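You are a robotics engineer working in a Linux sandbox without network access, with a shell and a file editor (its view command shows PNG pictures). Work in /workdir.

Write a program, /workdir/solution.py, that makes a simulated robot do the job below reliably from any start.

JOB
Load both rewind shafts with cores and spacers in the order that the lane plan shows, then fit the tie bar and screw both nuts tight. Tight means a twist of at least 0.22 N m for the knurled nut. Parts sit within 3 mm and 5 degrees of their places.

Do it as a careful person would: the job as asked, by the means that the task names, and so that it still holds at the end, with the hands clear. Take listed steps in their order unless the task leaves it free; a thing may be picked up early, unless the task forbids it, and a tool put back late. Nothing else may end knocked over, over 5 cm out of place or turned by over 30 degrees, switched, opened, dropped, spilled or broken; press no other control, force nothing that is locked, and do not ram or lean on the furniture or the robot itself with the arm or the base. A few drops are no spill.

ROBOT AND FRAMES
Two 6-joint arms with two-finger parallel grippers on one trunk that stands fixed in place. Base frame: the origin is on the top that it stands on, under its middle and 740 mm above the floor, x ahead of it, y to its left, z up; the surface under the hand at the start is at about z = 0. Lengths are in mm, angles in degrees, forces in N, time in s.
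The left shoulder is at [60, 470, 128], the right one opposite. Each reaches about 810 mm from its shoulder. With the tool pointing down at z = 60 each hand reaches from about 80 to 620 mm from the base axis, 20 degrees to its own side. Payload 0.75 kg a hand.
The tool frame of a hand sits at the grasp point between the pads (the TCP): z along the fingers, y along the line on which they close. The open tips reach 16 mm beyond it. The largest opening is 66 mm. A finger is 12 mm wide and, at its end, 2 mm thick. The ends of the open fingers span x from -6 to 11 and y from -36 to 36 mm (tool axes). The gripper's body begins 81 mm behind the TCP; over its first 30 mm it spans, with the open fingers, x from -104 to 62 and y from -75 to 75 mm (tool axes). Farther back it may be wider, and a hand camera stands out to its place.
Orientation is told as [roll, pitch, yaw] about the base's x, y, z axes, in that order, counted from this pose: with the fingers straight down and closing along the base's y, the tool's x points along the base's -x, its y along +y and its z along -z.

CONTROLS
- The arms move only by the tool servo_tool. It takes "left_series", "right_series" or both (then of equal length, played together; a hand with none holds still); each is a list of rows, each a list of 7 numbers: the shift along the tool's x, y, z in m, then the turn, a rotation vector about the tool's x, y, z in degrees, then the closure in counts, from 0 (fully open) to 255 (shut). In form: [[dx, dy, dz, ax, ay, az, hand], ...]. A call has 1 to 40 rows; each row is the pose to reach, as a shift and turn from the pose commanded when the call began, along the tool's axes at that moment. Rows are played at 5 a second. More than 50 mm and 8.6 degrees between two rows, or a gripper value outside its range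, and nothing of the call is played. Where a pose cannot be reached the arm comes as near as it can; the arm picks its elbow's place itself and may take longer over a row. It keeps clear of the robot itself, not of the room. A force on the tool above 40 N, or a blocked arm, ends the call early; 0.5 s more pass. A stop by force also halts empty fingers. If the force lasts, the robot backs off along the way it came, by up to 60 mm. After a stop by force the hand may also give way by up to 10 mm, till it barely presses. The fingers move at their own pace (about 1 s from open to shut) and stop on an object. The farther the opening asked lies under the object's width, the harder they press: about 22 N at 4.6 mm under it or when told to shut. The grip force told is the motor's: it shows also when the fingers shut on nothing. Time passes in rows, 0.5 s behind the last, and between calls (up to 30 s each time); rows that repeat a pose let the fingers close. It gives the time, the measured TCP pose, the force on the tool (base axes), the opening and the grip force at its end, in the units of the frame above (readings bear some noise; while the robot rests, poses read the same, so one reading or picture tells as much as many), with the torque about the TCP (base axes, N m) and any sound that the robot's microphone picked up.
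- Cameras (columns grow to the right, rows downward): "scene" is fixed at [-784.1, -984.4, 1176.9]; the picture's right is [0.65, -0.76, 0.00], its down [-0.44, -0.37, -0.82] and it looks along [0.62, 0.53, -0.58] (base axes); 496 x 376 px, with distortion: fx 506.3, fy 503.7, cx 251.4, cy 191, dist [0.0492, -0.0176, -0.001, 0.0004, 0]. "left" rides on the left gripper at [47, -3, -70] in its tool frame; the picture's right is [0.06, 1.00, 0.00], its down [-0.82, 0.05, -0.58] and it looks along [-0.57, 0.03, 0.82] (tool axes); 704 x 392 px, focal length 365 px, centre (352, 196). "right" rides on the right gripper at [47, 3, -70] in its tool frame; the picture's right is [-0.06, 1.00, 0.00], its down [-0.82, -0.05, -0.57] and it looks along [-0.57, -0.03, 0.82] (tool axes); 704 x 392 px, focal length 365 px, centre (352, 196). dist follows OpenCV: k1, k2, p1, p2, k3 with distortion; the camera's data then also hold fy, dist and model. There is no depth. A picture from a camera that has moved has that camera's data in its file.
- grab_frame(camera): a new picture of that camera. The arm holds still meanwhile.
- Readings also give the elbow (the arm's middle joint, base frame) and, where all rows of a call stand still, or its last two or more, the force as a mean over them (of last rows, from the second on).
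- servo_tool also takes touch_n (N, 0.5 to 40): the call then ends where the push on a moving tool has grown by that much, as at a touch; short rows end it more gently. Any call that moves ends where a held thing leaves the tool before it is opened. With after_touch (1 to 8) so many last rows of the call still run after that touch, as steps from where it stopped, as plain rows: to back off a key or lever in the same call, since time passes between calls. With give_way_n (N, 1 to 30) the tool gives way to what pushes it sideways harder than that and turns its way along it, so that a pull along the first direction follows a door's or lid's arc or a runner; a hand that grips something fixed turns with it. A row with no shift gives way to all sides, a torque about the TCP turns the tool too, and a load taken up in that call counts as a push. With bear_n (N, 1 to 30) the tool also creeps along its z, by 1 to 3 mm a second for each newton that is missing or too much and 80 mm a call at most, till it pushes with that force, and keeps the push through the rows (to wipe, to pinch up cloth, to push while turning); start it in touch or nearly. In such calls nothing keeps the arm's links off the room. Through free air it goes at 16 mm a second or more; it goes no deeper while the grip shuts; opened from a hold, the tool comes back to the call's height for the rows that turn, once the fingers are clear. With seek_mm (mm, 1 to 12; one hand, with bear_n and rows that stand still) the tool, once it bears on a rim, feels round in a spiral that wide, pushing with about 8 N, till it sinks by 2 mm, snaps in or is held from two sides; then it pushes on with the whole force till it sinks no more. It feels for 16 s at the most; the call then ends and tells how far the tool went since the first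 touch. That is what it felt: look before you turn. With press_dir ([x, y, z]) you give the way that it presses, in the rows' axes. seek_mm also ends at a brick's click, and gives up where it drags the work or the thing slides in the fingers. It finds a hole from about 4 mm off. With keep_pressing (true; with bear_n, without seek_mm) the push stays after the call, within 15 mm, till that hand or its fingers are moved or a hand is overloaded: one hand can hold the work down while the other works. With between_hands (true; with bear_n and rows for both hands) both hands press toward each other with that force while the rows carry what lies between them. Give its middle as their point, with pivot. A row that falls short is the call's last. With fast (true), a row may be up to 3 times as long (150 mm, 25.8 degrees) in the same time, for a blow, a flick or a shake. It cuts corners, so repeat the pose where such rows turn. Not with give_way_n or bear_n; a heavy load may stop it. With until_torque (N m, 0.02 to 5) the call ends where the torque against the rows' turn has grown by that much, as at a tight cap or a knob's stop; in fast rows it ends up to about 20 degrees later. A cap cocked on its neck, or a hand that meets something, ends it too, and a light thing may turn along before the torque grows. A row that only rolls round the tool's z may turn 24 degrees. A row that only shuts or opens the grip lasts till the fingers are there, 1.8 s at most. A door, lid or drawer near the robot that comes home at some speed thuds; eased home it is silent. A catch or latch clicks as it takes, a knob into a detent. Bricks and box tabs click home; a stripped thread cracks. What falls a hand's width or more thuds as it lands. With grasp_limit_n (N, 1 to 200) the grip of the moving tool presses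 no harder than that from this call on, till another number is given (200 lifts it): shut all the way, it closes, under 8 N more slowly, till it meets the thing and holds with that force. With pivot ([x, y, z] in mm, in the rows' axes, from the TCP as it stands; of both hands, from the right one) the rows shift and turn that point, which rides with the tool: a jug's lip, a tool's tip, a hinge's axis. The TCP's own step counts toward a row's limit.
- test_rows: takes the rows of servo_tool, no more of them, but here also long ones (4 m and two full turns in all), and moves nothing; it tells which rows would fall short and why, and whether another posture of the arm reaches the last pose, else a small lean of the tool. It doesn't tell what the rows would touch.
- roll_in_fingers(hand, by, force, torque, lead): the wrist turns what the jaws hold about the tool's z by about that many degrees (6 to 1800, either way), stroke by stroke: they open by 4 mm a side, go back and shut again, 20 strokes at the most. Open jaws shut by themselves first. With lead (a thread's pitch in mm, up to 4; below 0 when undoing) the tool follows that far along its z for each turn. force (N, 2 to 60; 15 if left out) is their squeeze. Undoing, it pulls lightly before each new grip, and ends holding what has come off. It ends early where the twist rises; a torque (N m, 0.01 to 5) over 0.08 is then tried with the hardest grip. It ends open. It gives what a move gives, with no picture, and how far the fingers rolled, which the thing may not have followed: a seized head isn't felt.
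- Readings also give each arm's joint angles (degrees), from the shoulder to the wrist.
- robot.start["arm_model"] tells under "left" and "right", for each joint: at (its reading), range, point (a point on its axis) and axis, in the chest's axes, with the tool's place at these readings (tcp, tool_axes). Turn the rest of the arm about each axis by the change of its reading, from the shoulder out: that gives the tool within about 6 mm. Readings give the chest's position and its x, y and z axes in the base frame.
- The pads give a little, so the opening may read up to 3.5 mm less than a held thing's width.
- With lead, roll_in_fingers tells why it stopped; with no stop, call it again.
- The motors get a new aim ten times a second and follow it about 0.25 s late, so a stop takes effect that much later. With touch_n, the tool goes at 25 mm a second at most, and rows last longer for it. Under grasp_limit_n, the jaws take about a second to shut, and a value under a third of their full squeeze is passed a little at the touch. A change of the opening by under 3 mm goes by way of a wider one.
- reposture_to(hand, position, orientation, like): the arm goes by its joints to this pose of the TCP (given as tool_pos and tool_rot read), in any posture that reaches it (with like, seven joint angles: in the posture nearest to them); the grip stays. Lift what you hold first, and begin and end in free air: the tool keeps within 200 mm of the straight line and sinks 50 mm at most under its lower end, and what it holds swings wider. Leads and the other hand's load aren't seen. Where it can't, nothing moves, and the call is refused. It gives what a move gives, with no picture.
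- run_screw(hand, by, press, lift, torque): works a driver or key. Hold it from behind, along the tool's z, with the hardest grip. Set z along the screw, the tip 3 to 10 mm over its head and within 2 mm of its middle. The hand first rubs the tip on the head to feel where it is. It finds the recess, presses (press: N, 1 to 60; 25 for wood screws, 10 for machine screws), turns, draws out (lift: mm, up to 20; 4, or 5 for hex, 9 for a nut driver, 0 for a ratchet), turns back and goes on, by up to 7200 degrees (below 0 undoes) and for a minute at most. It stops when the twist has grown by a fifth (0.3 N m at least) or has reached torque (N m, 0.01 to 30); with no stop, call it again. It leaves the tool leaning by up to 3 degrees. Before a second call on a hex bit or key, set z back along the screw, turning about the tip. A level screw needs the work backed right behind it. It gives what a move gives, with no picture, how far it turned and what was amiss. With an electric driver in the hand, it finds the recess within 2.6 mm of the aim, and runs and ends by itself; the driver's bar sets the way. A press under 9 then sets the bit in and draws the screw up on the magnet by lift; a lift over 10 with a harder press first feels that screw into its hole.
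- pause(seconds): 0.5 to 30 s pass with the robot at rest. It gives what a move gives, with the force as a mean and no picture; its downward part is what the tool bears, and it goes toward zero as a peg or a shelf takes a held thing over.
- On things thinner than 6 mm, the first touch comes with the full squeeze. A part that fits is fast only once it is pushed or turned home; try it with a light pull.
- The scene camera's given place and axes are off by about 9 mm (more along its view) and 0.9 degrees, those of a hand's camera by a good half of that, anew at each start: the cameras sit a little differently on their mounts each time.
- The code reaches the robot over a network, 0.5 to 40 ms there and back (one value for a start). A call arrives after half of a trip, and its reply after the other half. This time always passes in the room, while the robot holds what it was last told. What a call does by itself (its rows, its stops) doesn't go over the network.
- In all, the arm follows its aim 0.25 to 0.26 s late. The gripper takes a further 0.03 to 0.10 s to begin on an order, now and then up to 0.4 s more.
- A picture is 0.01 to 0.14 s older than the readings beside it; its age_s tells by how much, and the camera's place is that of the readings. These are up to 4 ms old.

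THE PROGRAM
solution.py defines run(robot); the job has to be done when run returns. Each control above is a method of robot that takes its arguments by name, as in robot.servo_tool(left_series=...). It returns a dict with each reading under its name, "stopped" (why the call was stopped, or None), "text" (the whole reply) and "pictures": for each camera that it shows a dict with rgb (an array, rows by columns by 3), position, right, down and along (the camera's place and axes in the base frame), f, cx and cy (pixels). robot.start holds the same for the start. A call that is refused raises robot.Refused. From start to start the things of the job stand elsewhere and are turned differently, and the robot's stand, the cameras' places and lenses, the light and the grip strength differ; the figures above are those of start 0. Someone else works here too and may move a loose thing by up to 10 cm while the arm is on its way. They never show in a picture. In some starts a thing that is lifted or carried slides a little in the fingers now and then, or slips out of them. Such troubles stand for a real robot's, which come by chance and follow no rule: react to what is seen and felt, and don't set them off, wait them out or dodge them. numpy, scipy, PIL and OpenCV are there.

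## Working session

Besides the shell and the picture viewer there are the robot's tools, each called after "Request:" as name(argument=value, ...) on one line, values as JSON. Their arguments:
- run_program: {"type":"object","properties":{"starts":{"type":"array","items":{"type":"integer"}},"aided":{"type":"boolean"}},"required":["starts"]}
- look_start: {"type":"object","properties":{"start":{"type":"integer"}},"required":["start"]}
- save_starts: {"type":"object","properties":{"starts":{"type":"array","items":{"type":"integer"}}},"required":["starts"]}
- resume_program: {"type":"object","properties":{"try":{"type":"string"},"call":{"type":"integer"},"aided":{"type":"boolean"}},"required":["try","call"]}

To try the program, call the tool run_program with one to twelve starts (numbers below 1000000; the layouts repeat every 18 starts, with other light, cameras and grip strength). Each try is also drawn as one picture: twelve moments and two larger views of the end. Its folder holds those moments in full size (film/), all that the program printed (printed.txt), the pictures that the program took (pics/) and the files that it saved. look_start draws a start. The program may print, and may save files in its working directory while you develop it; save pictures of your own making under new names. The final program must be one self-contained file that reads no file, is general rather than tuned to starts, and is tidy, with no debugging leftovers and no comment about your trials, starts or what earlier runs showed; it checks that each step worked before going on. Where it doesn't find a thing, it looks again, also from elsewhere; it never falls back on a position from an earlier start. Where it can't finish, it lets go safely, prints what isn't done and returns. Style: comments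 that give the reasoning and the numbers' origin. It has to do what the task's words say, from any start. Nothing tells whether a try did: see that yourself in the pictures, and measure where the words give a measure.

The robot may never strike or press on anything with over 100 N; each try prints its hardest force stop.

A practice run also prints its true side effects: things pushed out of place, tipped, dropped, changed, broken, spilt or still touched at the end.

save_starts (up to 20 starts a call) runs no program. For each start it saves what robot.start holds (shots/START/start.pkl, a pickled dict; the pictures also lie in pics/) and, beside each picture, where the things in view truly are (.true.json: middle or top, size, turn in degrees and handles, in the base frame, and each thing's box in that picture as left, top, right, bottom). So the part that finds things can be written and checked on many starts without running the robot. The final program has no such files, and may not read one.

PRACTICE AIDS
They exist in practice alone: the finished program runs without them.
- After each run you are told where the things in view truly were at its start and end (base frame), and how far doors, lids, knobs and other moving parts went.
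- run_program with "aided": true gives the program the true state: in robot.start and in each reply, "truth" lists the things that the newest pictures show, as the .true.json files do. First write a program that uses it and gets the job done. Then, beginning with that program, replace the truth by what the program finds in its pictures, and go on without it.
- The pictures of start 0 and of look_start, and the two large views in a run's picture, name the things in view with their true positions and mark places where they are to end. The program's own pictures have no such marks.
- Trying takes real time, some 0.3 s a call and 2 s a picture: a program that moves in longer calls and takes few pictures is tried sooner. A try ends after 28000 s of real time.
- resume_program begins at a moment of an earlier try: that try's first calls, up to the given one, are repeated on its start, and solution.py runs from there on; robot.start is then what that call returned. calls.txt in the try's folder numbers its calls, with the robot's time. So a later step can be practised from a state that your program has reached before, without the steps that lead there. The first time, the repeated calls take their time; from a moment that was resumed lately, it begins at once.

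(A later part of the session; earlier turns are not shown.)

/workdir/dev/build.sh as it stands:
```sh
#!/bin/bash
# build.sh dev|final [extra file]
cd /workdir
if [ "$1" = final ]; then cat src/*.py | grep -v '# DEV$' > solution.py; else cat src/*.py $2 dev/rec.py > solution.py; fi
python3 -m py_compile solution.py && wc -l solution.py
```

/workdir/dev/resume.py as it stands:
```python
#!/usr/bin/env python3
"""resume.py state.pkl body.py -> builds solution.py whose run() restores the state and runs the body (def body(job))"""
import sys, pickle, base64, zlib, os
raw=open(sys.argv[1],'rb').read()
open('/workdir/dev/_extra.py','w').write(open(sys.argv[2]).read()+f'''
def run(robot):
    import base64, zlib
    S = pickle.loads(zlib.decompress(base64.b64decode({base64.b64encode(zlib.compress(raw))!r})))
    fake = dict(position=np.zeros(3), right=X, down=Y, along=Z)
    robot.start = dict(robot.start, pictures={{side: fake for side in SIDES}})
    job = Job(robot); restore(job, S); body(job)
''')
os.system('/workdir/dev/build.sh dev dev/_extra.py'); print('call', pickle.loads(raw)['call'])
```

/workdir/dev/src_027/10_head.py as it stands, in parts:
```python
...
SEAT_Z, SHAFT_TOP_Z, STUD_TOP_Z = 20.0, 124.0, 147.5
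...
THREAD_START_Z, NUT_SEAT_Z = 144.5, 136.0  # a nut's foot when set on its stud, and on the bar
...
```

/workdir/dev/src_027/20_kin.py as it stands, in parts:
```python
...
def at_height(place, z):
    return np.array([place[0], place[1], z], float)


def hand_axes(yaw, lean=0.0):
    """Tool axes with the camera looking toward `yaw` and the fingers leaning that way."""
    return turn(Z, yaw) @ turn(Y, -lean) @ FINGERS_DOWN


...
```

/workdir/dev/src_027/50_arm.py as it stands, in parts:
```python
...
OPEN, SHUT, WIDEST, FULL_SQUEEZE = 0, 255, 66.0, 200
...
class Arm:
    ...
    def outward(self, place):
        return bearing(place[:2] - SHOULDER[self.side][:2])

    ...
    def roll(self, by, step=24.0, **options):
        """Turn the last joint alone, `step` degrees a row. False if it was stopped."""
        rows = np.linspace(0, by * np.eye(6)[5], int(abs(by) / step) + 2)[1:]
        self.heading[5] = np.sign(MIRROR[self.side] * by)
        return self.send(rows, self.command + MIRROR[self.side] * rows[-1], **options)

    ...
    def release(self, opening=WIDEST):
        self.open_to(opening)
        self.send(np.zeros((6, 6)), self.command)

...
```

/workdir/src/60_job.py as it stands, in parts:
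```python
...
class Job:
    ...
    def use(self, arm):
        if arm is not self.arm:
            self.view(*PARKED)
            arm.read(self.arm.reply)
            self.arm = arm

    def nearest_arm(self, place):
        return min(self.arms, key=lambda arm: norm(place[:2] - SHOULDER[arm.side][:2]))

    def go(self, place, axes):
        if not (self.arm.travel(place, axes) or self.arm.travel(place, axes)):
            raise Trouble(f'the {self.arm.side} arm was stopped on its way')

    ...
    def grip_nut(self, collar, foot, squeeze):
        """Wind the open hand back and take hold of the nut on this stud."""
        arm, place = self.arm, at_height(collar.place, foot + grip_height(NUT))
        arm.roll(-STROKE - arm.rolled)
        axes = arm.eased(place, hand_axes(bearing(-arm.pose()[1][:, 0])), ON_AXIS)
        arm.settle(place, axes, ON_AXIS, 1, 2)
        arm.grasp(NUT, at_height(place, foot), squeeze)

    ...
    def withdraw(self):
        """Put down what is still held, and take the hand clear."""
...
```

```bash
cd /workdir && for d in runs/038* runs/027*; do grep -h TIGHT $d/out.txt | sed "s/^\[[^]]*\] TIGHT/$(basename $d | cut -c10-)/" | cut -c1-200; done
```

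```text
103 [0.   0.   0.14 0.21 0.22 0.22 0.23 0.25 0.27 0.26 0.28 0.26 0.25 0.18 0.29 0.27 0.29 0.35 0.36 0.32 0.37 0.43 0.39] 50.81 -0.3
103 [0.   0.   0.25 0.2  0.24 0.22 0.21 0.2  0.23 0.23 0.23 0.23 0.27 0.28 0.24 0.26 0.26 0.3  0.25 0.29 0.26 0.3  0.31 0.33 0.33 0.36 0.34 0.33 0.4  0.24 0.38 0.25 0.25 0.43 0.44] 80.45 -0.9
103 [0.   0.   0.34 0.33 0.36 0.37 0.37 0.37 0.39 0.41] 18.65 0.0
53 [0.   0.   0.19 0.26 0.18 0.19 0.27 0.16 0.24 0.29 0.27 0.31 0.31 0.39 0.34 0.34 0.37 0.23 0.35 0.25 0.43 0.49] 47.43 0.0
53 [0.   0.   0.18 0.21 0.21 0.19 0.17 0.2  0.2  0.21 0.2  0.2  0.22 0.23 0.23 0.24 0.2  0.22 0.25 0.23 0.26 0.27 0.29 0.3  0.31 0.32 0.3  0.33 0.33 0.34 0.34 0.36 0.38 0.42] 78.45 0.0
53 [0.   0.   0.36 0.39 0.39 0.39 0.41 0.33 0.34 0.35 0.39 0.42] 23.35 -1.1
54 [0.   0.   0.17 0.26 0.25 0.28 0.29 0.3  0.26 0.28 0.28 0.34 0.28 0.33 0.31 0.35 0.36 0.33 0.36 0.2  0.25 0.21 0.31 0.34 0.33 0.32 0.4  0.35 0.39 0.51] 67.09 0.0
54 [0.   0.   0.21 0.15 0.2  0.22 0.23 0.2  0.23 0.23 0.23 0.2  0.25 0.22 0.28 0.27 0.26 0.31 0.3  0.28 0.32 0.3  0.31 0.35 0.34 0.34 0.38 0.39 0.41] 66.39 0.0
54 [0.   0.   0.25 0.36 0.4  0.44] 9.15 -0.4
55 [0.   0.   0.18 0.17 0.22 0.15 0.22 0.22 0.25 0.27 0.15 0.2  0.3  0.27 0.29 0.33 0.32 0.32 0.35 0.33 0.18 0.37 0.18 0.4  0.4 ] 55.51 0.0
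55 [0.   0.   0.19 0.2  0.21 0.2  0.17 0.21 0.17 0.24 0.26 0.23 0.24 0.22 0.25 0.28 0.25 0.26 0.28 0.26 0.29 0.29 0.33 0.36 0.36 0.36 0.36 0.35 0.38 0.44] 68.55 0.0
55 [0.   0.   0.33 0.39 0.34 0.35 0.38 0.35 0.4  0.41] 19.3 0.0
56 [0.   0.   0.24 0.21 0.26 0.2  0.16 0.3  0.22 0.29 0.27 0.31 0.23 0.32 0.3  0.37 0.26 0.36 0.33 0.37 0.41 0.39 0.33 0.41 0.43] 55.38 -1.1
56 [0.   0.   0.15 0.15 0.2  0.18 0.19 0.24 0.22 0.25 0.22 0.2  0.21 0.22 0.23 0.24 0.21 0.23 0.24 0.23 0.3  0.26 0.25 0.28 0.32 0.28 0.27 0.13 0.14 0.29 0.3  0.31 0.3  0.31 0.32 0.37 0.35 0.38 0.38
56 [0.   0.   0.34 0.36 0.35 0.41 0.43] 11.77 0.0
57 [0.   0.   0.19 0.22 0.28 0.18 0.24 0.27 0.29 0.28 0.28 0.35 0.27 0.34 0.33 0.34 0.37 0.38 0.39 0.39 0.45] 45.97 -0.1
57 [0.   0.   0.17 0.03 0.22 0.25 0.19 0.26 0.26 0.24 0.28 0.3  0.28 0.3  0.32 0.25 0.35 0.29 0.31 0.31 0.38 0.35 0.38 0.4  0.44] 56.05 -0.7
57 [0.   0.   0.28 0.28 0.27 0.18 0.14 0.26 0.32 0.31 0.35 0.37 0.38 0.37 0.35 0.44 0.43] 35.75 -0.9
58 [0.   0.   0.15 0.18 0.23 0.25 0.22 0.25 0.26 0.3  0.25 0.26 0.28 0.14 0.29 0.25 0.24 0.23 0.3  0.34 0.28 0.28 0.32 0.27 0.25 0.28 0.33 0.3  0.38 0.41 0.44] 70.21 -1.1
58 [0.   0.   0.13 0.2  0.21 0.16 0.19 0.19 0.23 0.24 0.18 0.2  0.24 0.25 0.23 0.23 0.19 0.25 0.27 0.26 0.28 0.31 0.28 0.29 0.31 0.32 0.33 0.38 0.31 0.35 0.4  0.37 0.36 0.36 0.36 0.41 0.45] 86.23 -1.1
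58 [0.   0.   0.29 0.37 0.38 0.35 0.34 0.14 0.34 0.41 0.42] 20.09 -1.1
59 [0.   0.   0.18 0.2  0.06 0.23 0.2  0.3  0.21 0.23 0.27 0.28 0.24 0.3  0.28 0.31 0.3  0.31 0.33 0.36 0.36 0.37 0.36 0.43 0.44] 55.55 -0.8
59 [0.   0.   0.14 0.13 0.19 0.2  0.21 0.21 0.22 0.25 0.24 0.26 0.24 0.29 0.32 0.25 0.29 0.31 0.26 0.3  0.36 0.33 0.35 0.35 0.33 0.36 0.41 0.44] 63.62 -0.7
59 [0.   0.   0.28 0.35 0.34 0.35 0.34 0.37 0.41 0.42] 18.71 0.0
60 [0.   0.   0.2  0.21 0.25 0.23 0.27 0.27 0.26 0.27 0.28 0.28 0.28 0.31 0.32 0.31 0.31 0.35 0.4  0.39 0.42] 45.58 0.0
60 [0.   0.   0.13 0.16 0.17 0.21 0.18 0.2  0.22 0.15 0.11 0.1  0.21 0.17 0.17 0.23 0.26 0.12 0.2  0.15 0.17 0.17 0.24 0.32 0.28 0.32 0.33 0.36 0.47] 65.51 -0.4
60 [0.   0.   0.29 0.34 0.31 0.31 0.35 0.39 0.39 0.32 0.3  0.33 0.38 0.37 0.41 0.44] 33.34 -1.0
61 [0.   0.   0.17 0.22 0.21 0.2  0.21 0.26 0.24 0.28 0.28 0.27 0.24 0.27 0.24 0.29 0.33 0.26 0.31 0.33 0.3  0.39 0.38 0.41 0.4 ] 55.97 0.0
61 [0.   0.   0.24 0.23 0.18 0.26 0.21 0.27 0.28 0.28 0.27 0.32 0.28 0.31 0.33 0.32 0.37 0.34 0.36 0.36 0.38 0.42 0.38 0.44] 52.62 0.0
61 [0.   0.   0.29 0.31 0.31 0.32 0.35 0.35 0.38 0.39 0.41 0.46] 23.51 0.0
62 [0.   0.   0.23 0.19 0.18 0.22 0.18 0.22 0.21 0.25 0.27 0.24 0.22 0.26 0.26 0.28 0.28 0.28 0.31 0.32 0.36 0.36 0.37 0.36 0.38 0.35 0.26 0.41 0.43] 65.25 -0.5
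62 [0.   0.   0.14 0.27 0.24 0.25 0.28 0.25 0.23 0.16 0.14 0.16 0.16 0.31 0.16 0.17 0.18 0.21 0.2  0.15 0.13 0.32 0.2  0.2  0.23 0.21 0.43 0.63] 62.75 0.0
62 [0.   0.   0.19 0.32 0.36 0.36 0.36 0.41 0.41] 16.74 -0.3
63 [0.   0.   0.11 0.2  0.18 0.25 0.28 0.17 0.31 0.26 0.32 0.31 0.33 0.4  0.31 0.34 0.35 0.35 0.21 0.28 0.37 0.43 0.4 ] 49.42 -0.9
63 [0.   0.   0.15 0.18 0.22 0.2  0.19 0.18 0.18 0.21 0.25 0.25 0.24 0.25 0.25 0.26 0.35 0.28 0.24 0.31 0.3  0.29 0.36 0.28 0.33 0.38 0.36 0.36 0.39 0.42] 68.69 0.0
63 [0.   0.   0.28 0.32 0.35 0.29 0.39 0.45] 14.04 0.0
41 [0.   0.   0.2  0.15 0.18 0.2  0.25 0.25 0.17 0.22 0.19 0.19 0.22 0.22 0.22 0.3  0.33 0.31 0.34 0.36 0.29 0.26 0.36 0.38 0.41 0.43] 58.2 -0.4
41 [0.   0.   0.1  0.19 0.16 0.15 0.21 0.21 0.24 0.23 0.22 0.22 0.2  0.22 0.23 0.25 0.22 0.25 0.24 0.28 0.28 0.29 0.26 0.27 0.3  0.32 0.27 0.33 0.23 0.35 0.38 0.4  0.29 0.45 0.43] 80.48 0.0
41 [0.   0.   0.33 0.37 0.33 0.36 0.39 0.42] 13.58 0.0
42 [0.   0.   0.14 0.2  0.22 0.24 0.24 0.25 0.24 0.25 0.31 0.29 0.29 0.29 0.32 0.33 0.36 0.35 0.37 0.36 0.38 0.4  0.39 0.43] 52.85 0.0
42 [0.   0.   0.28 0.28 0.28 0.34 0.29 0.33 0.22 0.31 0.21 0.22 0.27 0.35 0.23 0.23 0.24 0.24 0.42 0.38 0.73] 44.52 0.3
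42 [0.   0.   0.26 0.36 0.32 0.18 0.16 0.3  0.31 0.37 0.31 0.42 0.37 0.39 0.43] 31.25 -1.0
43 [0.   0.   0.16 0.18 0.22 0.17 0.21 0.22 0.23 0.19 0.18 0.23 0.25 0.25 0.22 0.23 0.25 0.27 0.31 0.3  0.27 0.32 0.31 0.38 0.3  0.33 0.35 0.36 0.38 0.42] 67.99 0.2
43 [0.   0.   0.19 0.17 0.14 0.14 0.22 0.14 0.14 0.16 0.15 0.17 0.23 0.23 0.26 0.27 0.22 0.27 0.19 0.25 0.26 0.24 0.27 0.29 0.25 0.31 0.28 0.3  0.36 0.26 0.38 0.31 0.38 0.42 0.4 ] 80.48 0.0
43 [0.   0.   0.26 0.28 0.3  0.35 0.34 0.4  0.39 0.39 0.44] 21.19 0.0
44 [0.   0.   0.23 0.21 0.3  0.25 0.33 0.29 0.31 0.31 0.36 0.33 0.38 0.37 0.37 0.4  0.33 0.44 0.45] 40.75 0.1
44 [0.   0.   0.12 0.15 0.19 0.18 0.21 0.19 0.24 0.26 0.26 0.24 0.26 0.31 0.3  0.32 0.2  0.27 0.19 0.23 0.18 0.26 0.35 0.29 0.14 0.3  0.21 0.24 0.22 0.21 0.2  0.28 0.3  0.34 0.21 0.27 0.44 0.45] 87.92
44 [0.   0.   0.3  0.31 0.35 0.35 0.34 0.35 0.39 0.4  0.4 ] 21.33 0.0
45 [0.   0.   0.19 0.23 0.18 0.22 0.21 0.22 0.27 0.29 0.29 0.28 0.31 0.31 0.25 0.33 0.32 0.36 0.36 0.3  0.4  0.44] 47.51 0.0
45 [0.   0.   0.15 0.13 0.13 0.14 0.17 0.15 0.2  0.22 0.2  0.22 0.22 0.17 0.24 0.22 0.24 0.17 0.17 0.24 0.27 0.19 0.21 0.31 0.25 0.29 0.33 0.32 0.31 0.37 0.33 0.35 0.35 0.39 0.39 0.38 0.17 0.31 0.3
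45 [0.   0.   0.33 0.36 0.39 0.38 0.39 0.41 0.41] 16.7 0.0
46 [0.   0.   0.15 0.04 0.16 0.22 0.19 0.24 0.24 0.23 0.26 0.26 0.31 0.32 0.34 0.32 0.33 0.33 0.34 0.3  0.3  0.39 0.34 0.41 0.38 0.41 0.47] 61.07 -0.8
46 [0.   0.   0.18 0.22 0.2  0.23 0.21 0.22 0.26 0.27 0.24 0.24 0.3  0.29 0.29 0.3  0.32 0.34 0.34 0.31 0.36 0.37 0.39 0.36 0.39 0.44] 58.67 -0.4
46 [0.   0.   0.35 0.31 0.34 0.36 0.39 0.38 0.43] 16.28 0.0
47 [0.   0.   0.21 0.2  0.21 0.26 0.2  0.24 0.23 0.31 0.25 0.27 0.3  0.3  0.3  0.34 0.36 0.34 0.35 0.37 0.43] 46.36 0.0
47 [0.   0.   0.21 0.18 0.25 0.24 0.24 0.24 0.23 0.23 0.24 0.26 0.21 0.27 0.23 0.29 0.28 0.29 0.33 0.25 0.33 0.3  0.36 0.35 0.4  0.38 0.32 0.37 0.39 0.36 0.43 0.47] 73.04 0.2
47 [0.   0.   0.21 0.24 0.27 0.29 0.32 0.32 0.32 0.33 0.33 0.38 0.36 0.39 0.39 0.41] 33.79 -0.7
48 [0.   0.   0.19 0.21 0.26 0.21 0.25 0.25 0.26 0.24 0.3  0.27 0.25 0.31 0.3  0.31 0.28 0.3  0.28 0.31 0.38 0.34 0.29 0.25 0.35 0.3  0.1  0.2  0.27 0.3  0.39 0.43] 72.82 -1.1
48 [0.   0.   0.18 0.2  0.17 0.2  0.24 0.24 0.24 0.2  0.22 0.23 0.19 0.23 0.19 0.28 0.27 0.2  0.29 0.28 0.25 0.32 0.32 0.24 0.34 0.26 0.37 0.35 0.32 0.38 0.39 0.41] 72.84 0.0
48 [0.   0.   0.23 0.2  0.13 0.29 0.33 0.31 0.37 0.34 0.35 0.4  0.39 0.44] 28.59 -1.1
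49 [0.   0.   0.2  0.2  0.22 0.24 0.26 0.26 0.27 0.25 0.28 0.32 0.31 0.35 0.36 0.34 0.4  0.39 0.41] 40.08 0.0
49 [0.   0.   0.24 0.18 0.19 0.23 0.22 0.24 0.26 0.24 0.24 0.26 0.22 0.27 0.26 0.28 0.27 0.26 0.34 0.34 0.32 0.35 0.37 0.36 0.38 0.38 0.36 0.41 0.45] 65.98 0.0
49 [0.   0.   0.19 0.16 0.22 0.31 0.3  0.34 0.32 0.39 0.28 0.39 0.32 0.42 0.43] 30.68 -0.8
50 [0.   0.   0.15 0.15 0.16 0.21 0.2  0.19 0.21 0.26 0.28 0.24 0.27 0.22 0.3  0.27 0.24 0.19 0.28 0.29 0.29 0.28 0.31 0.29 0.32 0.34 0.34 0.34 0.21 0.26 0.08 0.24 0.39 0.49] 77.68 -0.9
50 [0.   0.   0.21 0.22 0.2  0.14 0.17 0.28 0.16 0.19 0.25 0.25 0.26 0.16 0.27 0.29 0.19 0.24 0.25 0.18 0.3  0.22 0.21 0.2  0.25 0.31 0.25 0.25 0.25 0.4  0.27 0.26 0.44 0.27 0.4  0.47] 82.4 -0.9
50 [0.   0.   0.36 0.39 0.36 0.29 0.28 0.2  0.11 0.25 0.36 0.4  0.41] 26.29 -0.9
51 [0.   0.   0.15 0.2  0.16 0.16 0.22 0.21 0.24 0.22 0.21 0.23 0.21 0.24 0.24 0.28 0.28 0.29 0.29 0.32 0.33 0.33 0.35 0.35 0.28 0.36 0.34 0.36 0.39 0.45] 68.17 -0.1
51 [0.   0.   0.18 0.21 0.2  0.27 0.21 0.26 0.23 0.21 0.25 0.27 0.26 0.3  0.26 0.24 0.31 0.29 0.32 0.34 0.32 0.32 0.32 0.35 0.39 0.37 0.37 0.41 0.55] 64.2 0.1
51 [0.   0.   0.31 0.36 0.37 0.34 0.37 0.41 0.42] 16.42 0.0
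52 [0.   0.   0.19 0.24 0.25 0.26 0.24 0.26 0.24 0.26 0.26 0.23 0.29 0.31 0.34 0.35 0.37 0.37 0.36 0.37 0.41 0.42] 48.73 -0.5
52 [0.   0.   0.18 0.18 0.19 0.18 0.2  0.24 0.16 0.29 0.25 0.27 0.24 0.24 0.24 0.27 0.26 0.27 0.26 0.27 0.3  0.29 0.31 0.3  0.33 0.33 0.31 0.38 0.4  0.39 0.64] 69.79 0.0
52 [0.   0.   0.25 0.33 0.22 0.26 0.39 0.41] 14.35 0.0
```

```bash
cd /workdir && python3 - <<'E'
import pickle, numpy as np
for run,side,a,b in (('038_start62','left',490,540),('027_start42','right',424,465)):
    L=pickle.load(open(f'/workdir/runs/{run}/log.pkl','rb'))
    for i in range(a,b):
        r=L[i][2]
        if L[i][0]!='servo_tool': continue
        nuts=[(t['centre'][1],t['yaw']) for t in r.get('truth',[]) if 'nut' in t['name']]
        print(i, r[side+'_tool_pos'], r[side+'_joint angles'][4:], r[side+'_force'], r[side+'_moment'], r[side+'_finger_gap'], r[side+'_grip_force'], min(nuts)[1] if nuts else None)
    print()
E
```

```text
490 [365.7, 18.8, 157.2] [-4.8, 102.6, 153.8] [-8.4, 12.4, -3.8] [-0.2, -0.07, -0.06] 49.6 0.0 -75.0
491 [367.5, 19.1, 156.5] [-5.1, 103.0, 153.8] [-7.1, 12.8, 0.3] [-0.12, -0.28, -0.07] 35.0 8.7 -73.0
492 [367.6, 18.8, 154.2] [-5.0, 102.8, -153.9] [-5.4, 5.1, -0.8] [0.03, -0.19, 0.05] 34.4 6.8 -15.0
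493 [367.4, 18.7, 154.1] [-5.0, 102.8, -154.9] [-3.0, 4.5, -2.3] [-0.04, -0.09, -0.01] 50.4 0.1 -15.0
494 [365.9, 18.3, 154.1] [-5.0, 103.0, 154.4] [2.4, -4.9, 2.1] [0.15, 0.07, -0.01] 50.4 0.0 -15.0
495 [367.7, 19.3, 161.5] [-4.9, 101.0, 154.2] [9.5, -15.9, 4.2] [0.16, 0.16, 0.0] 50.4 0.1 -15.0
496 [367.7, 19.6, 160.6] [-4.9, 100.8, 154.2] [9.5, -14.7, 4.4] [0.13, 0.11, -0.01] 50.4 0.1 -15.0
497 [367.3, 19.9, 164.6] [-4.9, 101.6, 154.2] [-1.9, 3.0, -7.8] [-0.07, -0.04, -0.01] 35.0 7.9 -14.0
498 [382.1, 25.4, 165.5] [-6.0, 99.5, -113.0] [0.9, -1.6, -6.0] [0.01, -0.11, 0.09] 28.6 5.2 151.0
499 [381.3, 25.9, 163.7] [-5.9, 99.4, -112.7] [3.7, -6.5, 1.8] [-0.08, -0.15, 0.02] 66.1 0.1 151.0
500 [380.6, 26.7, 165.7] [-5.8, 100.0, 154.3] [3.9, -6.8, 3.3] [0.1, 0.14, 0.0] 66.1 0.1 153.0
501 [366.4, 21.4, 159.1] [-5.0, 100.1, 156.0] [8.2, -12.4, 3.6] [0.14, 0.03, 0.02] 66.1 0.1 153.0
502 [366.3, 20.6, 159.1] [-4.8, 99.9, 155.8] [4.0, -6.0, 1.2] [0.09, 0.0, 0.01] 66.1 0.1 153.0
503 [367.1, 19.6, 157.2] [-5.0, 99.1, 155.7] [3.9, -5.8, 0.2] [-0.02, 0.04, -0.01] 66.1 0.2 153.0
504 [367.3, 20.0, 159.7] [-5.1, 99.6, 155.7] [0.0, 1.2, -0.2] [-0.09, -0.03, 0.03] 35.3 5.7 153.0
505 [369.0, 19.7, 159.9] [-5.2, 99.1, 72.9] [-1.4, 1.7, 0.2] [-0.19, -0.11, -0.13] 34.7 7.3 149.0
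506 [369.4, 20.0, 160.3] [-5.1, 99.1, 74.8] [-5.3, 7.6, -4.2] [-0.12, -0.11, -0.04] 49.8 0.0 150.0
507 [369.8, 20.0, 158.3] [-5.2, 98.7, 154.4] [6.1, -8.6, 3.7] [0.15, 0.12, 0.03] 49.8 0.1 150.0
508 [367.9, 20.9, 156.2] [-4.8, 98.8, 156.4] [9.6, -14.0, 3.7] [0.08, -0.01, 0.01] 49.8 0.1 150.0
509 [366.6, 18.8, 155.7] [-4.9, 100.8, 155.4] [-6.4, 8.8, -2.3] [0.02, 0.1, 0.02] 49.8 0.0 150.0
510 [367.7, 19.2, 156.2] [-4.9, 100.9, 155.2] [-7.7, 11.3, -3.9] [-0.19, -0.04, -0.05] 49.8 0.0 150.0
511 [368.2, 19.9, 158.2] [-4.8, 101.8, 154.6] [-8.9, 13.9, -5.4] [-0.12, -0.2, 0.02] 49.8 0.1 150.0
512 [367.3, 19.4, 158.4] [-4.9, 101.8, 154.6] [-6.4, 12.5, -4.6] [-0.13, 0.0, -0.03] 49.8 0.1 150.0
513 [367.1, 19.4, 158.4] [-5.0, 101.8, 154.6] [-0.2, 2.3, 4.1] [0.06, 0.02, 0.03] 34.4 32.6 150.0
514 [367.1, 19.4, 158.4] [-5.0, 101.8, 153.0] [-0.7, 0.3, 3.5] [-0.08, 0.23, 0.15] 34.4 32.3 148.0
515 [367.1, 19.3, 158.4] [-5.1, 102.3, 150.7] [-2.7, 4.6, 2.4] [0.04, -0.16, 0.26] 34.4 33.4 146.0
516 [367.1, 19.3, 158.4] [-5.1, 102.3, 148.1] [-5.8, 6.6, 1.1] [0.0, -0.26, 0.22] 34.4 32.5 143.0
517 [367.2, 19.2, 158.4] [-5.1, 102.3, 145.4] [-7.5, 10.2, 0.0] [-0.14, -0.45, 0.21] 34.4 33.0 141.0
518 [367.2, 19.2, 158.4] [-5.1, 102.4, 143.3] [-7.7, 11.3, 0.2] [-0.09, -0.41, 0.25] 34.4 33.3 139.0
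519 [367.2, 19.3, 158.4] [-5.1, 102.3, 140.5] [-5.2, 6.5, 0.4] [0.08, -0.25, 0.24] 34.4 33.3 136.0
520 [367.2, 19.2, 158.4] [-5.1, 102.4, 138.3] [-6.9, 8.9, -0.1] [-0.05, -0.36, 0.21] 34.4 32.9 134.0
521 [367.1, 19.3, 158.3] [-5.1, 102.2, 135.4] [4.1, -7.0, 11.3] [0.2, -0.02, 0.17] 34.4 33.3 131.0
522 [367.1, 19.3, 158.2] [-5.1, 102.2, 132.9] [5.7, -7.6, 11.7] [0.21, 0.0, 0.15] 34.4 32.7 128.0
523 [367.2, 19.3, 158.2] [-5.1, 102.2, 130.5] [2.7, -4.5, 9.3] [0.09, -0.13, 0.16] 34.4 33.2 126.0
524 [367.2, 19.3, 158.2] [-5.1, 102.2, 128.0] [3.1, -7.1, 9.7] [0.19, -0.06, 0.17] 34.4 32.9 123.0
525 [367.3, 19.2, 158.4] [-5.1, 102.3, 125.7] [-9.1, 14.1, -0.4] [-0.26, -0.45, 0.27] 34.4 33.5 121.0
526 [367.2, 19.3, 158.2] [-5.1, 102.3, 123.2] [2.1, -3.9, 8.8] [0.16, -0.03, 0.17] 34.4 33.4 119.0
527 [367.2, 19.3, 158.2] [-5.1, 102.2, 120.5] [5.2, -6.9, 10.7] [0.23, -0.03, 0.18] 34.4 32.9 116.0
528 [367.2, 19.3, 158.2] [-5.1, 102.2, 118.2] [3.6, -6.4, 10.9] [0.17, -0.02, 0.19] 34.4 32.8 113.0
529 [367.2, 19.2, 158.2] [-5.1, 102.2, 115.6] [4.4, -7.4, 9.6] [0.12, -0.02, 0.22] 34.2 33.1 111.0
530 [367.2, 19.2, 158.1] [-5.1, 102.1, 113.1] [3.6, -6.3, 9.9] [0.12, -0.04, 0.21] 34.2 33.2 108.0
531 [367.3, 19.2, 158.1] [-5.1, 102.1, 110.3] [2.5, -5.5, 8.3] [0.19, 0.05, 0.17] 34.2 33.0 105.0
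532 [367.3, 19.1, 158.1] [-5.1, 102.1, 108.1] [-0.3, -1.4, 5.9] [0.22, 0.1, 0.15] 34.2 32.8 103.0
533 [367.3, 19.0, 158.2] [-5.0, 102.2, 105.7] [-9.6, 14.9, 0.1] [-0.45, -0.47, 0.26] 34.2 33.3 101.0
534 [367.3, 19.1, 158.1] [-5.1, 102.2, 103.4] [2.9, -4.7, 7.5] [0.09, 0.25, 0.22] 34.2 33.6 98.0
535 [367.2, 19.1, 158.1] [-5.1, 102.1, 100.5] [2.8, -4.8, 8.6] [0.23, 0.06, 0.22] 34.2 32.9 95.0
536 [367.2, 19.1, 158.0] [-5.0, 102.1, 98.5] [-0.2, -1.5, 11.3] [0.11, 0.01, 0.24] 34.2 33.1 93.0
537 [367.2, 19.1, 158.0] [-5.1, 102.0, 95.8] [4.2, -6.3, 10.4] [0.28, 0.23, 0.24] 34.2 32.9 91.0
538 [367.3, 19.0, 158.1] [-5.0, 102.2, 93.6] [-9.4, 13.6, -0.3] [-0.29, -0.35, 0.39] 34.2 33.4 89.0
539 [367.2, 18.7, 158.0] [-5.0, 102.3, 92.2] [-9.5, 12.8, 0.5] [-0.27, -0.22, 0.6] 34.4 32.8 88.0

424 [364.7, -29.9, 163.4] [2.1, 98.5, -154.3] [-0.8, -1.3, -4.6] [0.22, -0.05, 0.03] 49.7 0.1 -24.0
425 [364.4, -30.4, 160.1] [2.1, 98.1, -154.3] [10.8, 14.6, 4.3] [-0.16, 0.17, 0.04] 49.7 0.0 -24.0
426 [363.6, -31.2, 160.8] [1.8, 97.7, -154.2] [7.8, 10.6, 2.4] [-0.21, 0.14, 0.0] 35.1 8.2 -23.0
427 [355.5, -20.4, 165.2] [2.8, 96.8, 108.2] [2.7, 3.7, 1.3] [0.02, 0.07, 0.03] 28.9 0.9 132.0
428 [354.9, -19.2, 166.3] [3.1, 96.7, 108.0] [1.0, 0.8, -0.2] [0.13, -0.12, 0.04] 66.0 0.1 132.0
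429 [355.0, -22.1, 164.6] [2.6, 97.2, -154.7] [-5.4, -7.1, -3.4] [0.09, -0.04, -0.03] 66.0 0.1 132.0
430 [365.6, -32.7, 157.2] [1.9, 96.9, -156.6] [8.6, 13.5, 3.8] [-0.12, 0.18, -0.01] 66.0 0.0 132.0
431 [364.4, -30.7, 166.3] [1.7, 97.9, -156.3] [-2.3, -4.3, -4.7] [0.22, -0.1, 0.05] 66.0 0.1 132.0
432 [364.4, -30.9, 159.1] [2.0, 96.8, -156.0] [3.9, 7.0, 0.6] [-0.02, 0.07, -0.03] 66.0 0.0 132.0
433 [364.3, -30.9, 159.6] [2.0, 96.8, -155.8] [1.5, 3.2, 0.0] [-0.06, -0.02, -0.04] 34.8 6.7 132.0
434 [364.2, -30.6, 159.4] [1.9, 96.7, -127.5] [0.1, -0.7, 0.1] [0.15, 0.0, -0.13] 34.6 5.8 108.0
435 [364.3, -30.8, 159.2] [1.9, 96.7, -128.4] [3.6, 3.8, 2.6] [-0.09, 0.1, -0.05] 49.7 0.0 108.0
436 [363.9, -30.8, 158.3] [2.0, 96.6, -154.4] [-4.9, -6.7, -3.5] [0.17, -0.08, -0.03] 49.7 0.0 108.0
437 [363.7, -31.2, 158.4] [2.1, 96.8, -155.1] [-4.9, -8.3, 0.3] [0.4, -0.05, 0.03] 33.8 33.7 108.0
438 [363.6, -31.2, 158.4] [2.1, 96.8, -153.7] [-3.2, -4.2, 0.1] [0.22, 0.06, 0.27] 33.8 33.1 106.0
439 [363.6, -31.1, 158.4] [2.1, 96.8, -151.0] [-6.7, -8.8, -0.8] [0.4, 0.1, 0.27] 33.8 32.7 104.0
440 [363.6, -31.1, 158.4] [2.1, 96.9, -148.9] [-1.8, -2.9, 0.2] [0.36, 0.12, 0.27] 33.8 33.4 102.0
441 [363.6, -31.0, 158.3] [2.1, 96.8, -146.3] [-2.1, -2.8, 0.2] [0.26, 0.11, 0.33] 33.8 33.1 99.0
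442 [363.5, -31.0, 158.3] [2.0, 96.8, -143.9] [-1.1, -2.5, 0.6] [0.11, 0.13, 0.29] 33.8 32.6 97.0
443 [363.5, -30.9, 158.3] [2.0, 96.8, -141.3] [-1.7, -2.2, 0.1] [0.08, 0.15, 0.33] 33.8 33.2 94.0
444 [363.5, -30.9, 158.3] [2.1, 96.8, -138.9] [4.5, 6.7, 5.9] [-0.26, 0.02, 0.23] 33.8 33.3 92.0
445 [363.5, -30.8, 158.3] [2.0, 96.8, -136.5] [-0.2, -1.6, 0.0] [-0.09, 0.21, 0.32] 33.8 32.6 89.0
446 [363.5, -30.8, 158.3] [2.0, 96.8, -133.8] [5.0, 7.0, 5.5] [-0.66, 0.13, 0.23] 33.8 32.9 87.0
447 [363.5, -30.7, 158.2] [2.0, 96.8, -131.4] [4.3, 8.0, 5.7] [-0.6, 0.16, 0.24] 33.8 33.2 84.0
448 [363.5, -30.6, 158.2] [2.0, 96.7, -128.9] [5.1, 7.7, 5.0] [-0.6, 0.16, 0.29] 33.8 32.9 82.0
449 [363.5, -30.6, 158.2] [1.9, 96.7, -126.7] [-0.2, -1.7, 0.0] [-0.26, 0.27, 0.36] 33.8 33.3 79.0
450 [363.5, -30.5, 158.2] [1.9, 96.7, -124.0] [5.3, 7.1, 5.8] [-0.53, 0.14, 0.25] 33.8 32.6 77.0
451 [363.5, -30.5, 158.2] [1.9, 96.7, -121.3] [5.7, 7.6, 5.5] [-0.52, 0.16, 0.25] 33.8 32.9 74.0
452 [363.5, -30.4, 158.2] [1.9, 96.6, -119.0] [4.7, 7.0, 5.9] [-0.61, 0.21, 0.26] 33.8 33.3 72.0
453 [363.5, -30.4, 158.2] [2.0, 96.6, -116.4] [4.9, 6.9, 5.5] [-0.46, 0.14, 0.26] 33.8 32.9 69.0
454 [363.5, -30.3, 158.2] [1.9, 96.6, -114.3] [3.7, 4.9, 3.7] [-0.45, 0.26, 0.44] 33.8 33.1 67.0
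455 [363.5, -30.3, 158.2] [2.0, 96.6, -112.1] [-8.4, -10.2, -4.6] [0.01, -0.3, 0.37] 33.8 32.7 65.0
456 [363.6, -30.2, 158.3] [1.9, 96.9, -110.6] [-7.2, -12.7, -5.3] [0.45, -0.22, 0.71] 34.1 33.1 64.0
457 [364.3, -30.2, 158.0] [1.9, 96.8, -107.8] [4.4, 5.9, 2.4] [-0.2, 0.07, 0.02] 65.8 0.1 64.0
458 [418.1, -317.3, 288.6] [-2.3, 108.7, -72.2] [9.7, 4.2, 4.9] [0.17, -0.12, 0.05] 65.8 0.0 64.0
459 [274.6, -506.8, 300.7] [-6.1, 113.2, -36.7] [6.5, 0.1, 4.3] [0.0, -0.2, 0.05] 65.8 0.1 64.0
460 [273.9, -507.0, 300.4] [-6.1, 113.3, -36.7] [5.2, 0.0, 2.4] [0.02, -0.17, -0.02] 65.8 0.0 64.0
461 [273.7, -507.0, 300.4] [-6.1, 113.3, -36.7] [4.3, 0.7, 1.3] [0.05, -0.15, 0.04] 65.8 0.1 64.0
462 [273.4, -507.0, 300.4] [-6.2, 113.3, -36.7] [5.0, -0.6, 1.0] [0.02, -0.16, 0.02] 65.8 0.1 64.0
463 [273.0, -507.1, 300.5] [-6.2, 113.3, -36.7] [4.3, 0.7, 1.3] [0.05, -0.13, 0.03] 65.8 0.2 64.0
464 [272.7, -507.1, 300.5] [-6.2, 113.3, -36.7] [4.2, -0.4, 1.5] [0.01, -0.1, 0.05] 65.8 0.0 64.0
```

```bash
cd /workdir && cat > dev/b5.py <<'E'

def body(job):
    for name in 'AB':
        collar = job.world.collars[name]
        job.use(job.nearest_arm(collar.place)); arm = job.arm
        job.go(at_height(collar.place, STUD_TOP_Z + 12), hand_axes(arm.outward(collar.place)))
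        job.grip_nut(collar, NUT_SEAT_Z, FULL_SQUEEZE)
        gap = arm.gap
        for k in range(30):
            arm.roll(2.5)
            nut = [(t['yaw']) for t in arm.reply['truth'] if 'nut' in t['name'] and norm(t['centre'][:2] - collar.place) < 10]
            print(name, round(arm.rolled, 1), nut, round(arm.twist, 2), round(arm.gap - gap, 1), [l for l in arm.reply['text'].split('\n') if 'sound' in l])
            if arm.twist > 0.8 or arm.gap < gap - 1.8: break
        arm.release()
    job.withdraw()
E
python3 dev/resume.py runs/038_start60/state13.pkl dev/b5.py
```

```text
1564 solution.py
call 483
```

Request:
resume_program(try="038_start60", call=483, aided=true)

```text
start 60: the program ran to its end; ended at 1010 s after 41 calls; force stops 0; side effects: none; picture: runs/039_start60/film.png
truly, at the start (base frame, mm): narrow core middle [435.0, 193.0, 8.0], turned -4.0 degrees; narrow spacer middle [345.0, -165.0, 8.0], turned -2.0 degrees; medium spacer middle [262.0, -212.0, 11.0], turned -150.0 degrees; medium core middle [403.0, 458.0, 11.0], turned 12.0 degrees; narrow core middle [471.0, 94.0, 8.0], turned 164.0 degrees; narrow spacer middle [416.0, -327.0, 8.0], turned 51.0 degrees; wide spacer middle [495.0, 0.0, 15.0], turned 103.0 degrees; wide core middle [210.0, 103.0, 15.0], turned -82.0 degrees; medium core middle [246.0, -318.0, 11.0], turned -172.0 degrees; medium spacer middle [171.0, 187.0, 11.0], turned -136.0 degrees; tie bar middle [185.0, -42.0, 6.0], turned 70.0 degrees; knurled nut middle [373.0, 312.0, 9.0], turned -115.0 degrees; knurled nut middle [484.0, -190.0, 9.0], turned 132.0 degrees; leaflet middle [661.0, 214.0, 133.0], turned -91.0 degrees
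truly, at the end (base frame, mm): narrow core middle [364.0, 88.0, 27.0], turned 16.0 degrees; narrow spacer middle [364.0, -28.0, 27.0], turned 11.0 degrees; medium spacer middle [364.0, -28.0, 112.0], turned -137.0 degrees; medium core middle [364.0, 88.0, 112.0], turned -36.0 degrees; narrow core middle [364.0, 88.0, 64.0], turned 158.0 degrees; narrow spacer middle [364.0, -28.0, 64.0], turned 67.0 degrees; wide spacer middle [364.0, 88.0, 86.0], turned 108.0 degrees; wide core middle [364.0, -28.0, 86.0], turned -107.0 degrees; medium core middle [364.0, -28.0, 46.0], turned -157.0 degrees; medium spacer middle [364.0, 88.0, 46.0], turned -104.0 degrees; tie bar middle [363.0, 30.0, 129.0], turned 90.0 degrees; knurled nut middle [364.0, 88.0, 143.0], turned 132.0 degrees; knurled nut middle [364.0, -28.0, 144.0], turned 74.0 degrees
A -153.3 [167.0] 0.28 0.0 []
A -150.8 [165.0] 0.29 -0.2 []
A -148.5 [163.0] 0.31 -0.2 []
A -146.0 [161.0] 0.32 -0.2 []
A -143.7 [159.0] 0.37 -0.2 []
A -140.6 [158.0] 0.31 -0.6 []
A -138.6 [158.0] 0.34 -0.6 []
A -136.2 [156.0] 0.38 -0.8 []
A -133.7 [154.0] 0.36 -0.8 []
A -131.1 [152.0] 0.38 -0.8 []
A -128.9 [150.0] 0.42 -0.8 []
A -126.4 [148.0] 0.41 -0.8 []
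A -124.0 [146.0] 0.42 -0.8 []
A -121.5 [143.0] 0.47 -0.8 []
A -119.1 [141.0] 0.46 -0.8 []
A -116.5 [139.0] 0.51 -0.8 []
A -114.0 [137.0] 0.52 -0.8 []
A -111.9 [135.0] 0.53 -0.8 []
A -109.5 [133.0] 0.57 -0.8 []
A -107.4 [132.0] 0.71 -0.8 []
A -105.5 [132.0] 0.91 -0.6 []
B -153.7 [74.0] 0.56 0.0 []
B -151.9 [74.0] 0.73 0.0 []
B -149.7 [74.0] 0.9 0.2 []
```

```bash
cd /workdir && grep -h -B30 TIGHT runs/038*/out.txt runs/027*/out.txt | grep gripped | awk '$5>15{print $5}' | sort -n | tr '\n' ' '; sed -i 's/range(30)/range(45)/; s/arm.twist > 0.8 or arm.gap < gap - 1.8/arm.twist > 2.5 or arm.gap < gap - 2.5/' dev/b5.py; python3 dev/resume.py runs/038_start60/state13.pkl dev/b5.py
```

```text
20.7 20.7 21.0 21.6 22.0 22.7 24.8 25.0 25.2 27.4 27.5 27.8 27.8 27.9 27.9 28.5 28.9 29.2 30.2 30.5 30.5 31.5 32.2 32.4 32.5 32.6 32.6 32.6 32.6 32.6 32.6 32.7 32.7 32.7 32.8 32.8 32.8 32.8 32.8 32.9 32.9 32.9 32.9 33.0 33.0 33.0 33.0 33.0 33.1 33.1 33.1 33.1 33.1 33.1 33.1 33.2 33.2 33.2 33.2 33.2 33.3 33.3 33.3 33.3 33.3 33.3 33.4 33.4 33.4 33.6 33.7 34.1 1564 solution.py
call 483
```

Request:
resume_program(try="038_start60", call=483, aided=true)

```text
start 60: the program ran to its end; ended at 1042 s after 81 calls; force stops 0; side effects: none; picture: runs/040_start60/film.png
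truly, at the start (base frame, mm): narrow core middle [435.0, 193.0, 8.0], turned -4.0 degrees; narrow spacer middle [345.0, -165.0, 8.0], turned -2.0 degrees; medium spacer middle [262.0, -212.0, 11.0], turned -150.0 degrees; medium core middle [403.0, 458.0, 11.0], turned 12.0 degrees; narrow core middle [471.0, 94.0, 8.0], turned 164.0 degrees; narrow spacer middle [416.0, -327.0, 8.0], turned 51.0 degrees; wide spacer middle [495.0, 0.0, 15.0], turned 103.0 degrees; wide core middle [210.0, 103.0, 15.0], turned -82.0 degrees; medium core middle [246.0, -318.0, 11.0], turned -172.0 degrees; medium spacer middle [171.0, 187.0, 11.0], turned -136.0 degrees; tie bar middle [185.0, -42.0, 6.0], turned 70.0 degrees; knurled nut middle [373.0, 312.0, 9.0], turned -115.0 degrees; knurled nut middle [484.0, -190.0, 9.0], turned 132.0 degrees; leaflet middle [661.0, 214.0, 133.0], turned -91.0 degrees
truly, at the end (base frame, mm): narrow core middle [364.0, 88.0, 27.0], turned 16.0 degrees; narrow spacer middle [364.0, -28.0, 27.0], turned 11.0 degrees; medium spacer middle [364.0, -28.0, 112.0], turned -137.0 degrees; medium core middle [364.0, 88.0, 112.0], turned -36.0 degrees; narrow core middle [364.0, 87.0, 64.0], turned 158.0 degrees; narrow spacer middle [364.0, -28.0, 64.0], turned 67.0 degrees; wide spacer middle [364.0, 88.0, 86.0], turned 108.0 degrees; wide core middle [364.0, -28.0, 86.0], turned -107.0 degrees; medium core middle [364.0, -28.0, 46.0], turned -157.0 degrees; medium spacer middle [364.0, 88.0, 46.0], turned -104.0 degrees; tie bar middle [363.0, 30.0, 129.0], turned 90.0 degrees; knurled nut middle [364.0, 88.0, 143.0], turned 132.0 degrees; knurled nut middle [364.0, -28.0, 144.0], turned 74.0 degrees
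A -152.7 [167.0] 0.28 0.0 []
A -150.4 [164.0] 0.28 0.0 []
A -148.0 [162.0] 0.32 0.0 []
A -145.5 [160.0] 0.34 0.0 []
A -143.1 [157.0] 0.33 0.0 []
A -140.9 [156.0] 0.34 0.0 []
A -138.2 [155.0] 0.32 -0.2 []
A -135.3 [154.0] 0.19 -0.6 []
A -133.1 [154.0] 0.33 -0.8 []
A -130.8 [152.0] 0.39 -0.8 []
A -128.2 [150.0] 0.39 -0.8 []
A -125.9 [148.0] 0.39 -0.8 []
A -123.2 [145.0] 0.45 -0.8 []
A -120.9 [143.0] 0.44 -0.8 []
A -118.5 [141.0] 0.47 -0.8 []
A -116.2 [139.0] 0.48 -0.8 []
A -113.7 [137.0] 0.56 -0.8 []
A -111.6 [135.0] 0.56 -0.8 []
A -109.2 [132.0] 0.58 -0.8 []
A -107.5 [132.0] 0.82 -0.8 []
A -105.5 [132.0] 0.9 -0.6 []
A -102.5 [132.0] 0.78 -0.2 []
A -99.8 [132.0] 0.75 0.0 []
A -97.2 [132.0] 0.68 0.2 []
A -94.0 [132.0] 0.53 0.0 []
A -91.9 [132.0] 0.68 -0.2 []
A -88.3 [132.0] 0.45 -0.8 []
A -86.2 [132.0] 0.52 -1.0 []
A -84.1 [132.0] 0.6 -1.0 []
A -81.8 [132.0] 0.63 -1.0 []
A -78.1 [132.0] 0.41 -1.4 []
A -77.6 [132.0] 0.8 -1.5 []
A -73.1 [132.0] 0.35 -2.9 []
B -154.0 [74.0] 0.43 0.0 []
B -152.2 [74.0] 0.68 0.0 []
B -150.1 [74.0] 0.77 0.2 []
B -147.4 [74.0] 0.72 0.4 []
B -144.9 [74.0] 0.71 0.6 []
B -142.7 [74.0] 0.75 0.8 []
B -140.0 [74.0] 0.72 1.0 []
B -136.9 [74.0] 0.61 0.6 []
B -135.5 [74.0] 0.9 0.6 []
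B -132.4 [74.0] 0.72 0.0 []
B -129.9 [74.0] 0.73 -0.2 []
B -127.6 [74.0] 0.74 -0.2 []
B -125.2 [74.0] 0.73 -0.2 []
B -122.1 [74.0] 0.68 -0.6 []
B -118.6 [74.0] 0.33 -0.4 []
B -116.6 [74.0] 0.5 -0.4 []
B -114.5 [74.0] 0.66 -0.4 []
B -112.5 [74.0] 0.72 -0.2 []
B -110.6 [74.0] 0.82 0.0 []
B -107.1 [74.0] 0.51 0.0 []
B -104.7 [74.0] 0.61 -0.4 []
B -101.9 [74.0] 0.63 -0.7 []
B -99.4 [74.0] 0.56 -0.7 []
B -97.1 [74.0] 0.6 -0.7 []
B -95.3 [74.0] 0.87 -1.1 []
B -94.0 [74.0] 1.15 -1.1 []
B -88.3 [74.0] 0.29 -3.2 []
```

```bash
cd /workdir && python3 - <<'E'
import pickle, glob, numpy as np, re
for d in sorted(glob.glob('runs/038*')+glob.glob('runs/027*')):
    L=pickle.load(open(d+'/log.pkl','rb')); out=[]
    T=[int(re.match(r'\[(\d+)',l)[1]) for l in open(d+'/out.txt') if 'TIGHT' in l]
    for c in T:
        side='left' if 'left_series' in L[c][1] else 'right'
        g=max(i for i in range(c) if L[i][1].get('grasp_limit_n'))
        out.append((side[0],[L[i][2][side+'_grip_force'] for i in (g,g+1,g+2,c)]))
    print(d[5:],out)
E
```

```text
027_start41 [('r', [32.9, 32.6, 32.6, 33.4]), ('r', [32.6, 33.3, 33.0, 32.7]), ('r', [32.6, 33.3, 33.3, 32.7])]
027_start42 [('l', [32.7, 33.3, 33.1, 33.0]), ('r', [33.7, 33.1, 32.7, 33.1]), ('l', [33.3, 33.2, 33.0, 33.2])]
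027_start43 [('l', [33.2, 32.9, 32.9, 32.9]), ('r', [32.8, 33.3, 32.6, 33.4]), ('l', [32.5, 33.4, 32.8, 32.5])]
027_start44 [('l', [32.6, 32.4, 33.3, 33.0]), ('l', [32.6, 33.0, 33.7, 33.0]), ('l', [32.9, 33.0, 33.2, 32.9])]
027_start45 [('l', [33.2, 32.7, 33.4, 32.8]), ('r', [32.8, 33.3, 32.8, 33.3]), ('l', [32.6, 33.1, 33.4, 32.5])]
027_start46 [('l', [33.1, 32.9, 33.6, 33.3]), ('r', [33.1, 32.5, 32.8, 33.1]), ('l', [33.3, 32.7, 33.6, 33.3])]
027_start47 [('l', [32.2, 31.8, 31.6, 31.9]), ('r', [32.4, 32.3, 32.1, 32.2]), ('l', [31.5, 31.4, 30.8, 29.7])]
027_start48 [('r', [27.5, 27.8, 28.2, 28.0]), ('r', [27.8, 28.2, 27.5, 28.0]), ('r', [27.4, 28.2, 28.1, 28.2])]
027_start49 [('l', [24.8, 24.6, 25.3, 25.1]), ('r', [25.0, 24.9, 25.1, 24.5]), ('l', [25.2, 25.0, 25.0, 25.0])]
027_start50 [('l', [27.9, 28.2, 28.6, 28.0]), ('r', [27.8, 27.8, 27.7, 28.2]), ('l', [27.9, 27.9, 27.9, 28.1])]
027_start51 [('r', [33.2, 33.2, 33.4, 33.2]), ('r', [33.3, 31.9, 32.6, 33.2]), ('r', [33.4, 33.0, 33.0, 32.7])]
027_start52 [('r', [32.8, 33.3, 33.1, 33.0]), ('r', [33.1, 32.9, 32.6, 32.9]), ('r', [33.1, 33.3, 33.0, 32.7])]
038_start103 [('l', [33.0, 32.7, 32.7, 32.7]), ('r', [33.3, 33.5, 32.6, 33.0]), ('l', [33.6, 33.4, 33.1, 32.8])]
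038_start53 [('l', [33.2, 32.8, 33.1, 32.7]), ('r', [33.1, 33.5, 33.7, 33.2]), ('l', [32.9, 33.0, 33.3, 33.6])]
038_start54 [('l', [30.5, 30.0, 30.1, 30.4]), ('r', [30.2, 30.2, 29.9, 30.3]), ('l', [30.5, 30.4, 29.9, 30.3])]
038_start55 [('l', [33.4, 33.1, 32.6, 32.9]), ('r', [34.1, 33.2, 32.9, 33.1]), ('l', [33.1, 33.0, 32.5, 33.0])]
038_start56 [('l', [20.7, 21.5, 21.1, 20.8]), ('r', [20.7, 20.6, 21.2, 21.3]), ('l', [21.0, 20.9, 20.9, 20.7])]
038_start57 [('l', [21.6, 22.0, 22.1, 22.1]), ('r', [22.7, 21.9, 22.2, 21.9]), ('l', [22.0, 21.6, 21.9, 21.5])]
038_start58 [('l', [33.3, 32.9, 33.1, 33.1]), ('r', [33.1, 33.6, 32.9, 33.1]), ('l', [32.8, 33.0, 33.2, 32.8])]
038_start59 [('r', [33.0, 32.8, 33.1, 33.6]), ('r', [33.4, 32.8, 32.9, 33.3]), ('r', [33.0, 33.0, 32.8, 32.7])]
038_start60 [('l', [32.9, 33.7, 32.8, 33.0]), ('r', [33.0, 32.8, 32.6, 32.9]), ('l', [32.7, 32.8, 33.3, 32.3])]
038_start61 [('l', [28.9, 28.9, 28.4, 28.5]), ('r', [28.5, 28.8, 28.9, 29.1]), ('l', [29.2, 28.8, 29.1, 29.1])]
038_start62 [('l', [33.2, 33.0, 32.7, 32.6]), ('l', [32.6, 32.3, 33.4, 32.8]), ('l', [33.3, 33.0, 33.1, 33.3])]
038_start63 [('l', [33.0, 33.2, 33.2, 33.2]), ('r', [32.7, 33.8, 33.1, 32.9]), ('l', [32.8, 32.7, 32.9, 33.3])]
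```

```bash
cd /workdir && cat > dev/b5.py <<'E'

def body(job):
    for name, squeeze in (('A', 200), ('A', 100), ('B', 200), ('B', 60), ('A', 200)):
        collar = job.world.collars[name]
        job.use(job.nearest_arm(collar.place)); arm = job.arm
        job.go(at_height(collar.place, STUD_TOP_Z + 12), hand_axes(arm.outward(collar.place)))
        job.grip_nut(collar, NUT_SEAT_Z, squeeze)
        gap = arm.gap; out = []
        for k in range(45):
            arm.roll(2.5)
            nut = [(t['yaw']) for t in arm.reply['truth'] if 'nut' in t['name'] and norm(t['centre'][:2] - collar.place) < 10]
            out.append(f'{nut[0]:.0f}:{arm.twist:.2f}:{arm.gap - gap:.1f}')
            if arm.twist > 2.5 or arm.gap < gap - 1.8: break
        print(name, arm.reply[arm.side + '_grip_force'], gap, *out)
        arm.release()
    job.withdraw()
E
python3 dev/resume.py runs/038_start56/state13.pkl dev/b5.py
```

```text
1565 solution.py
call 537
```

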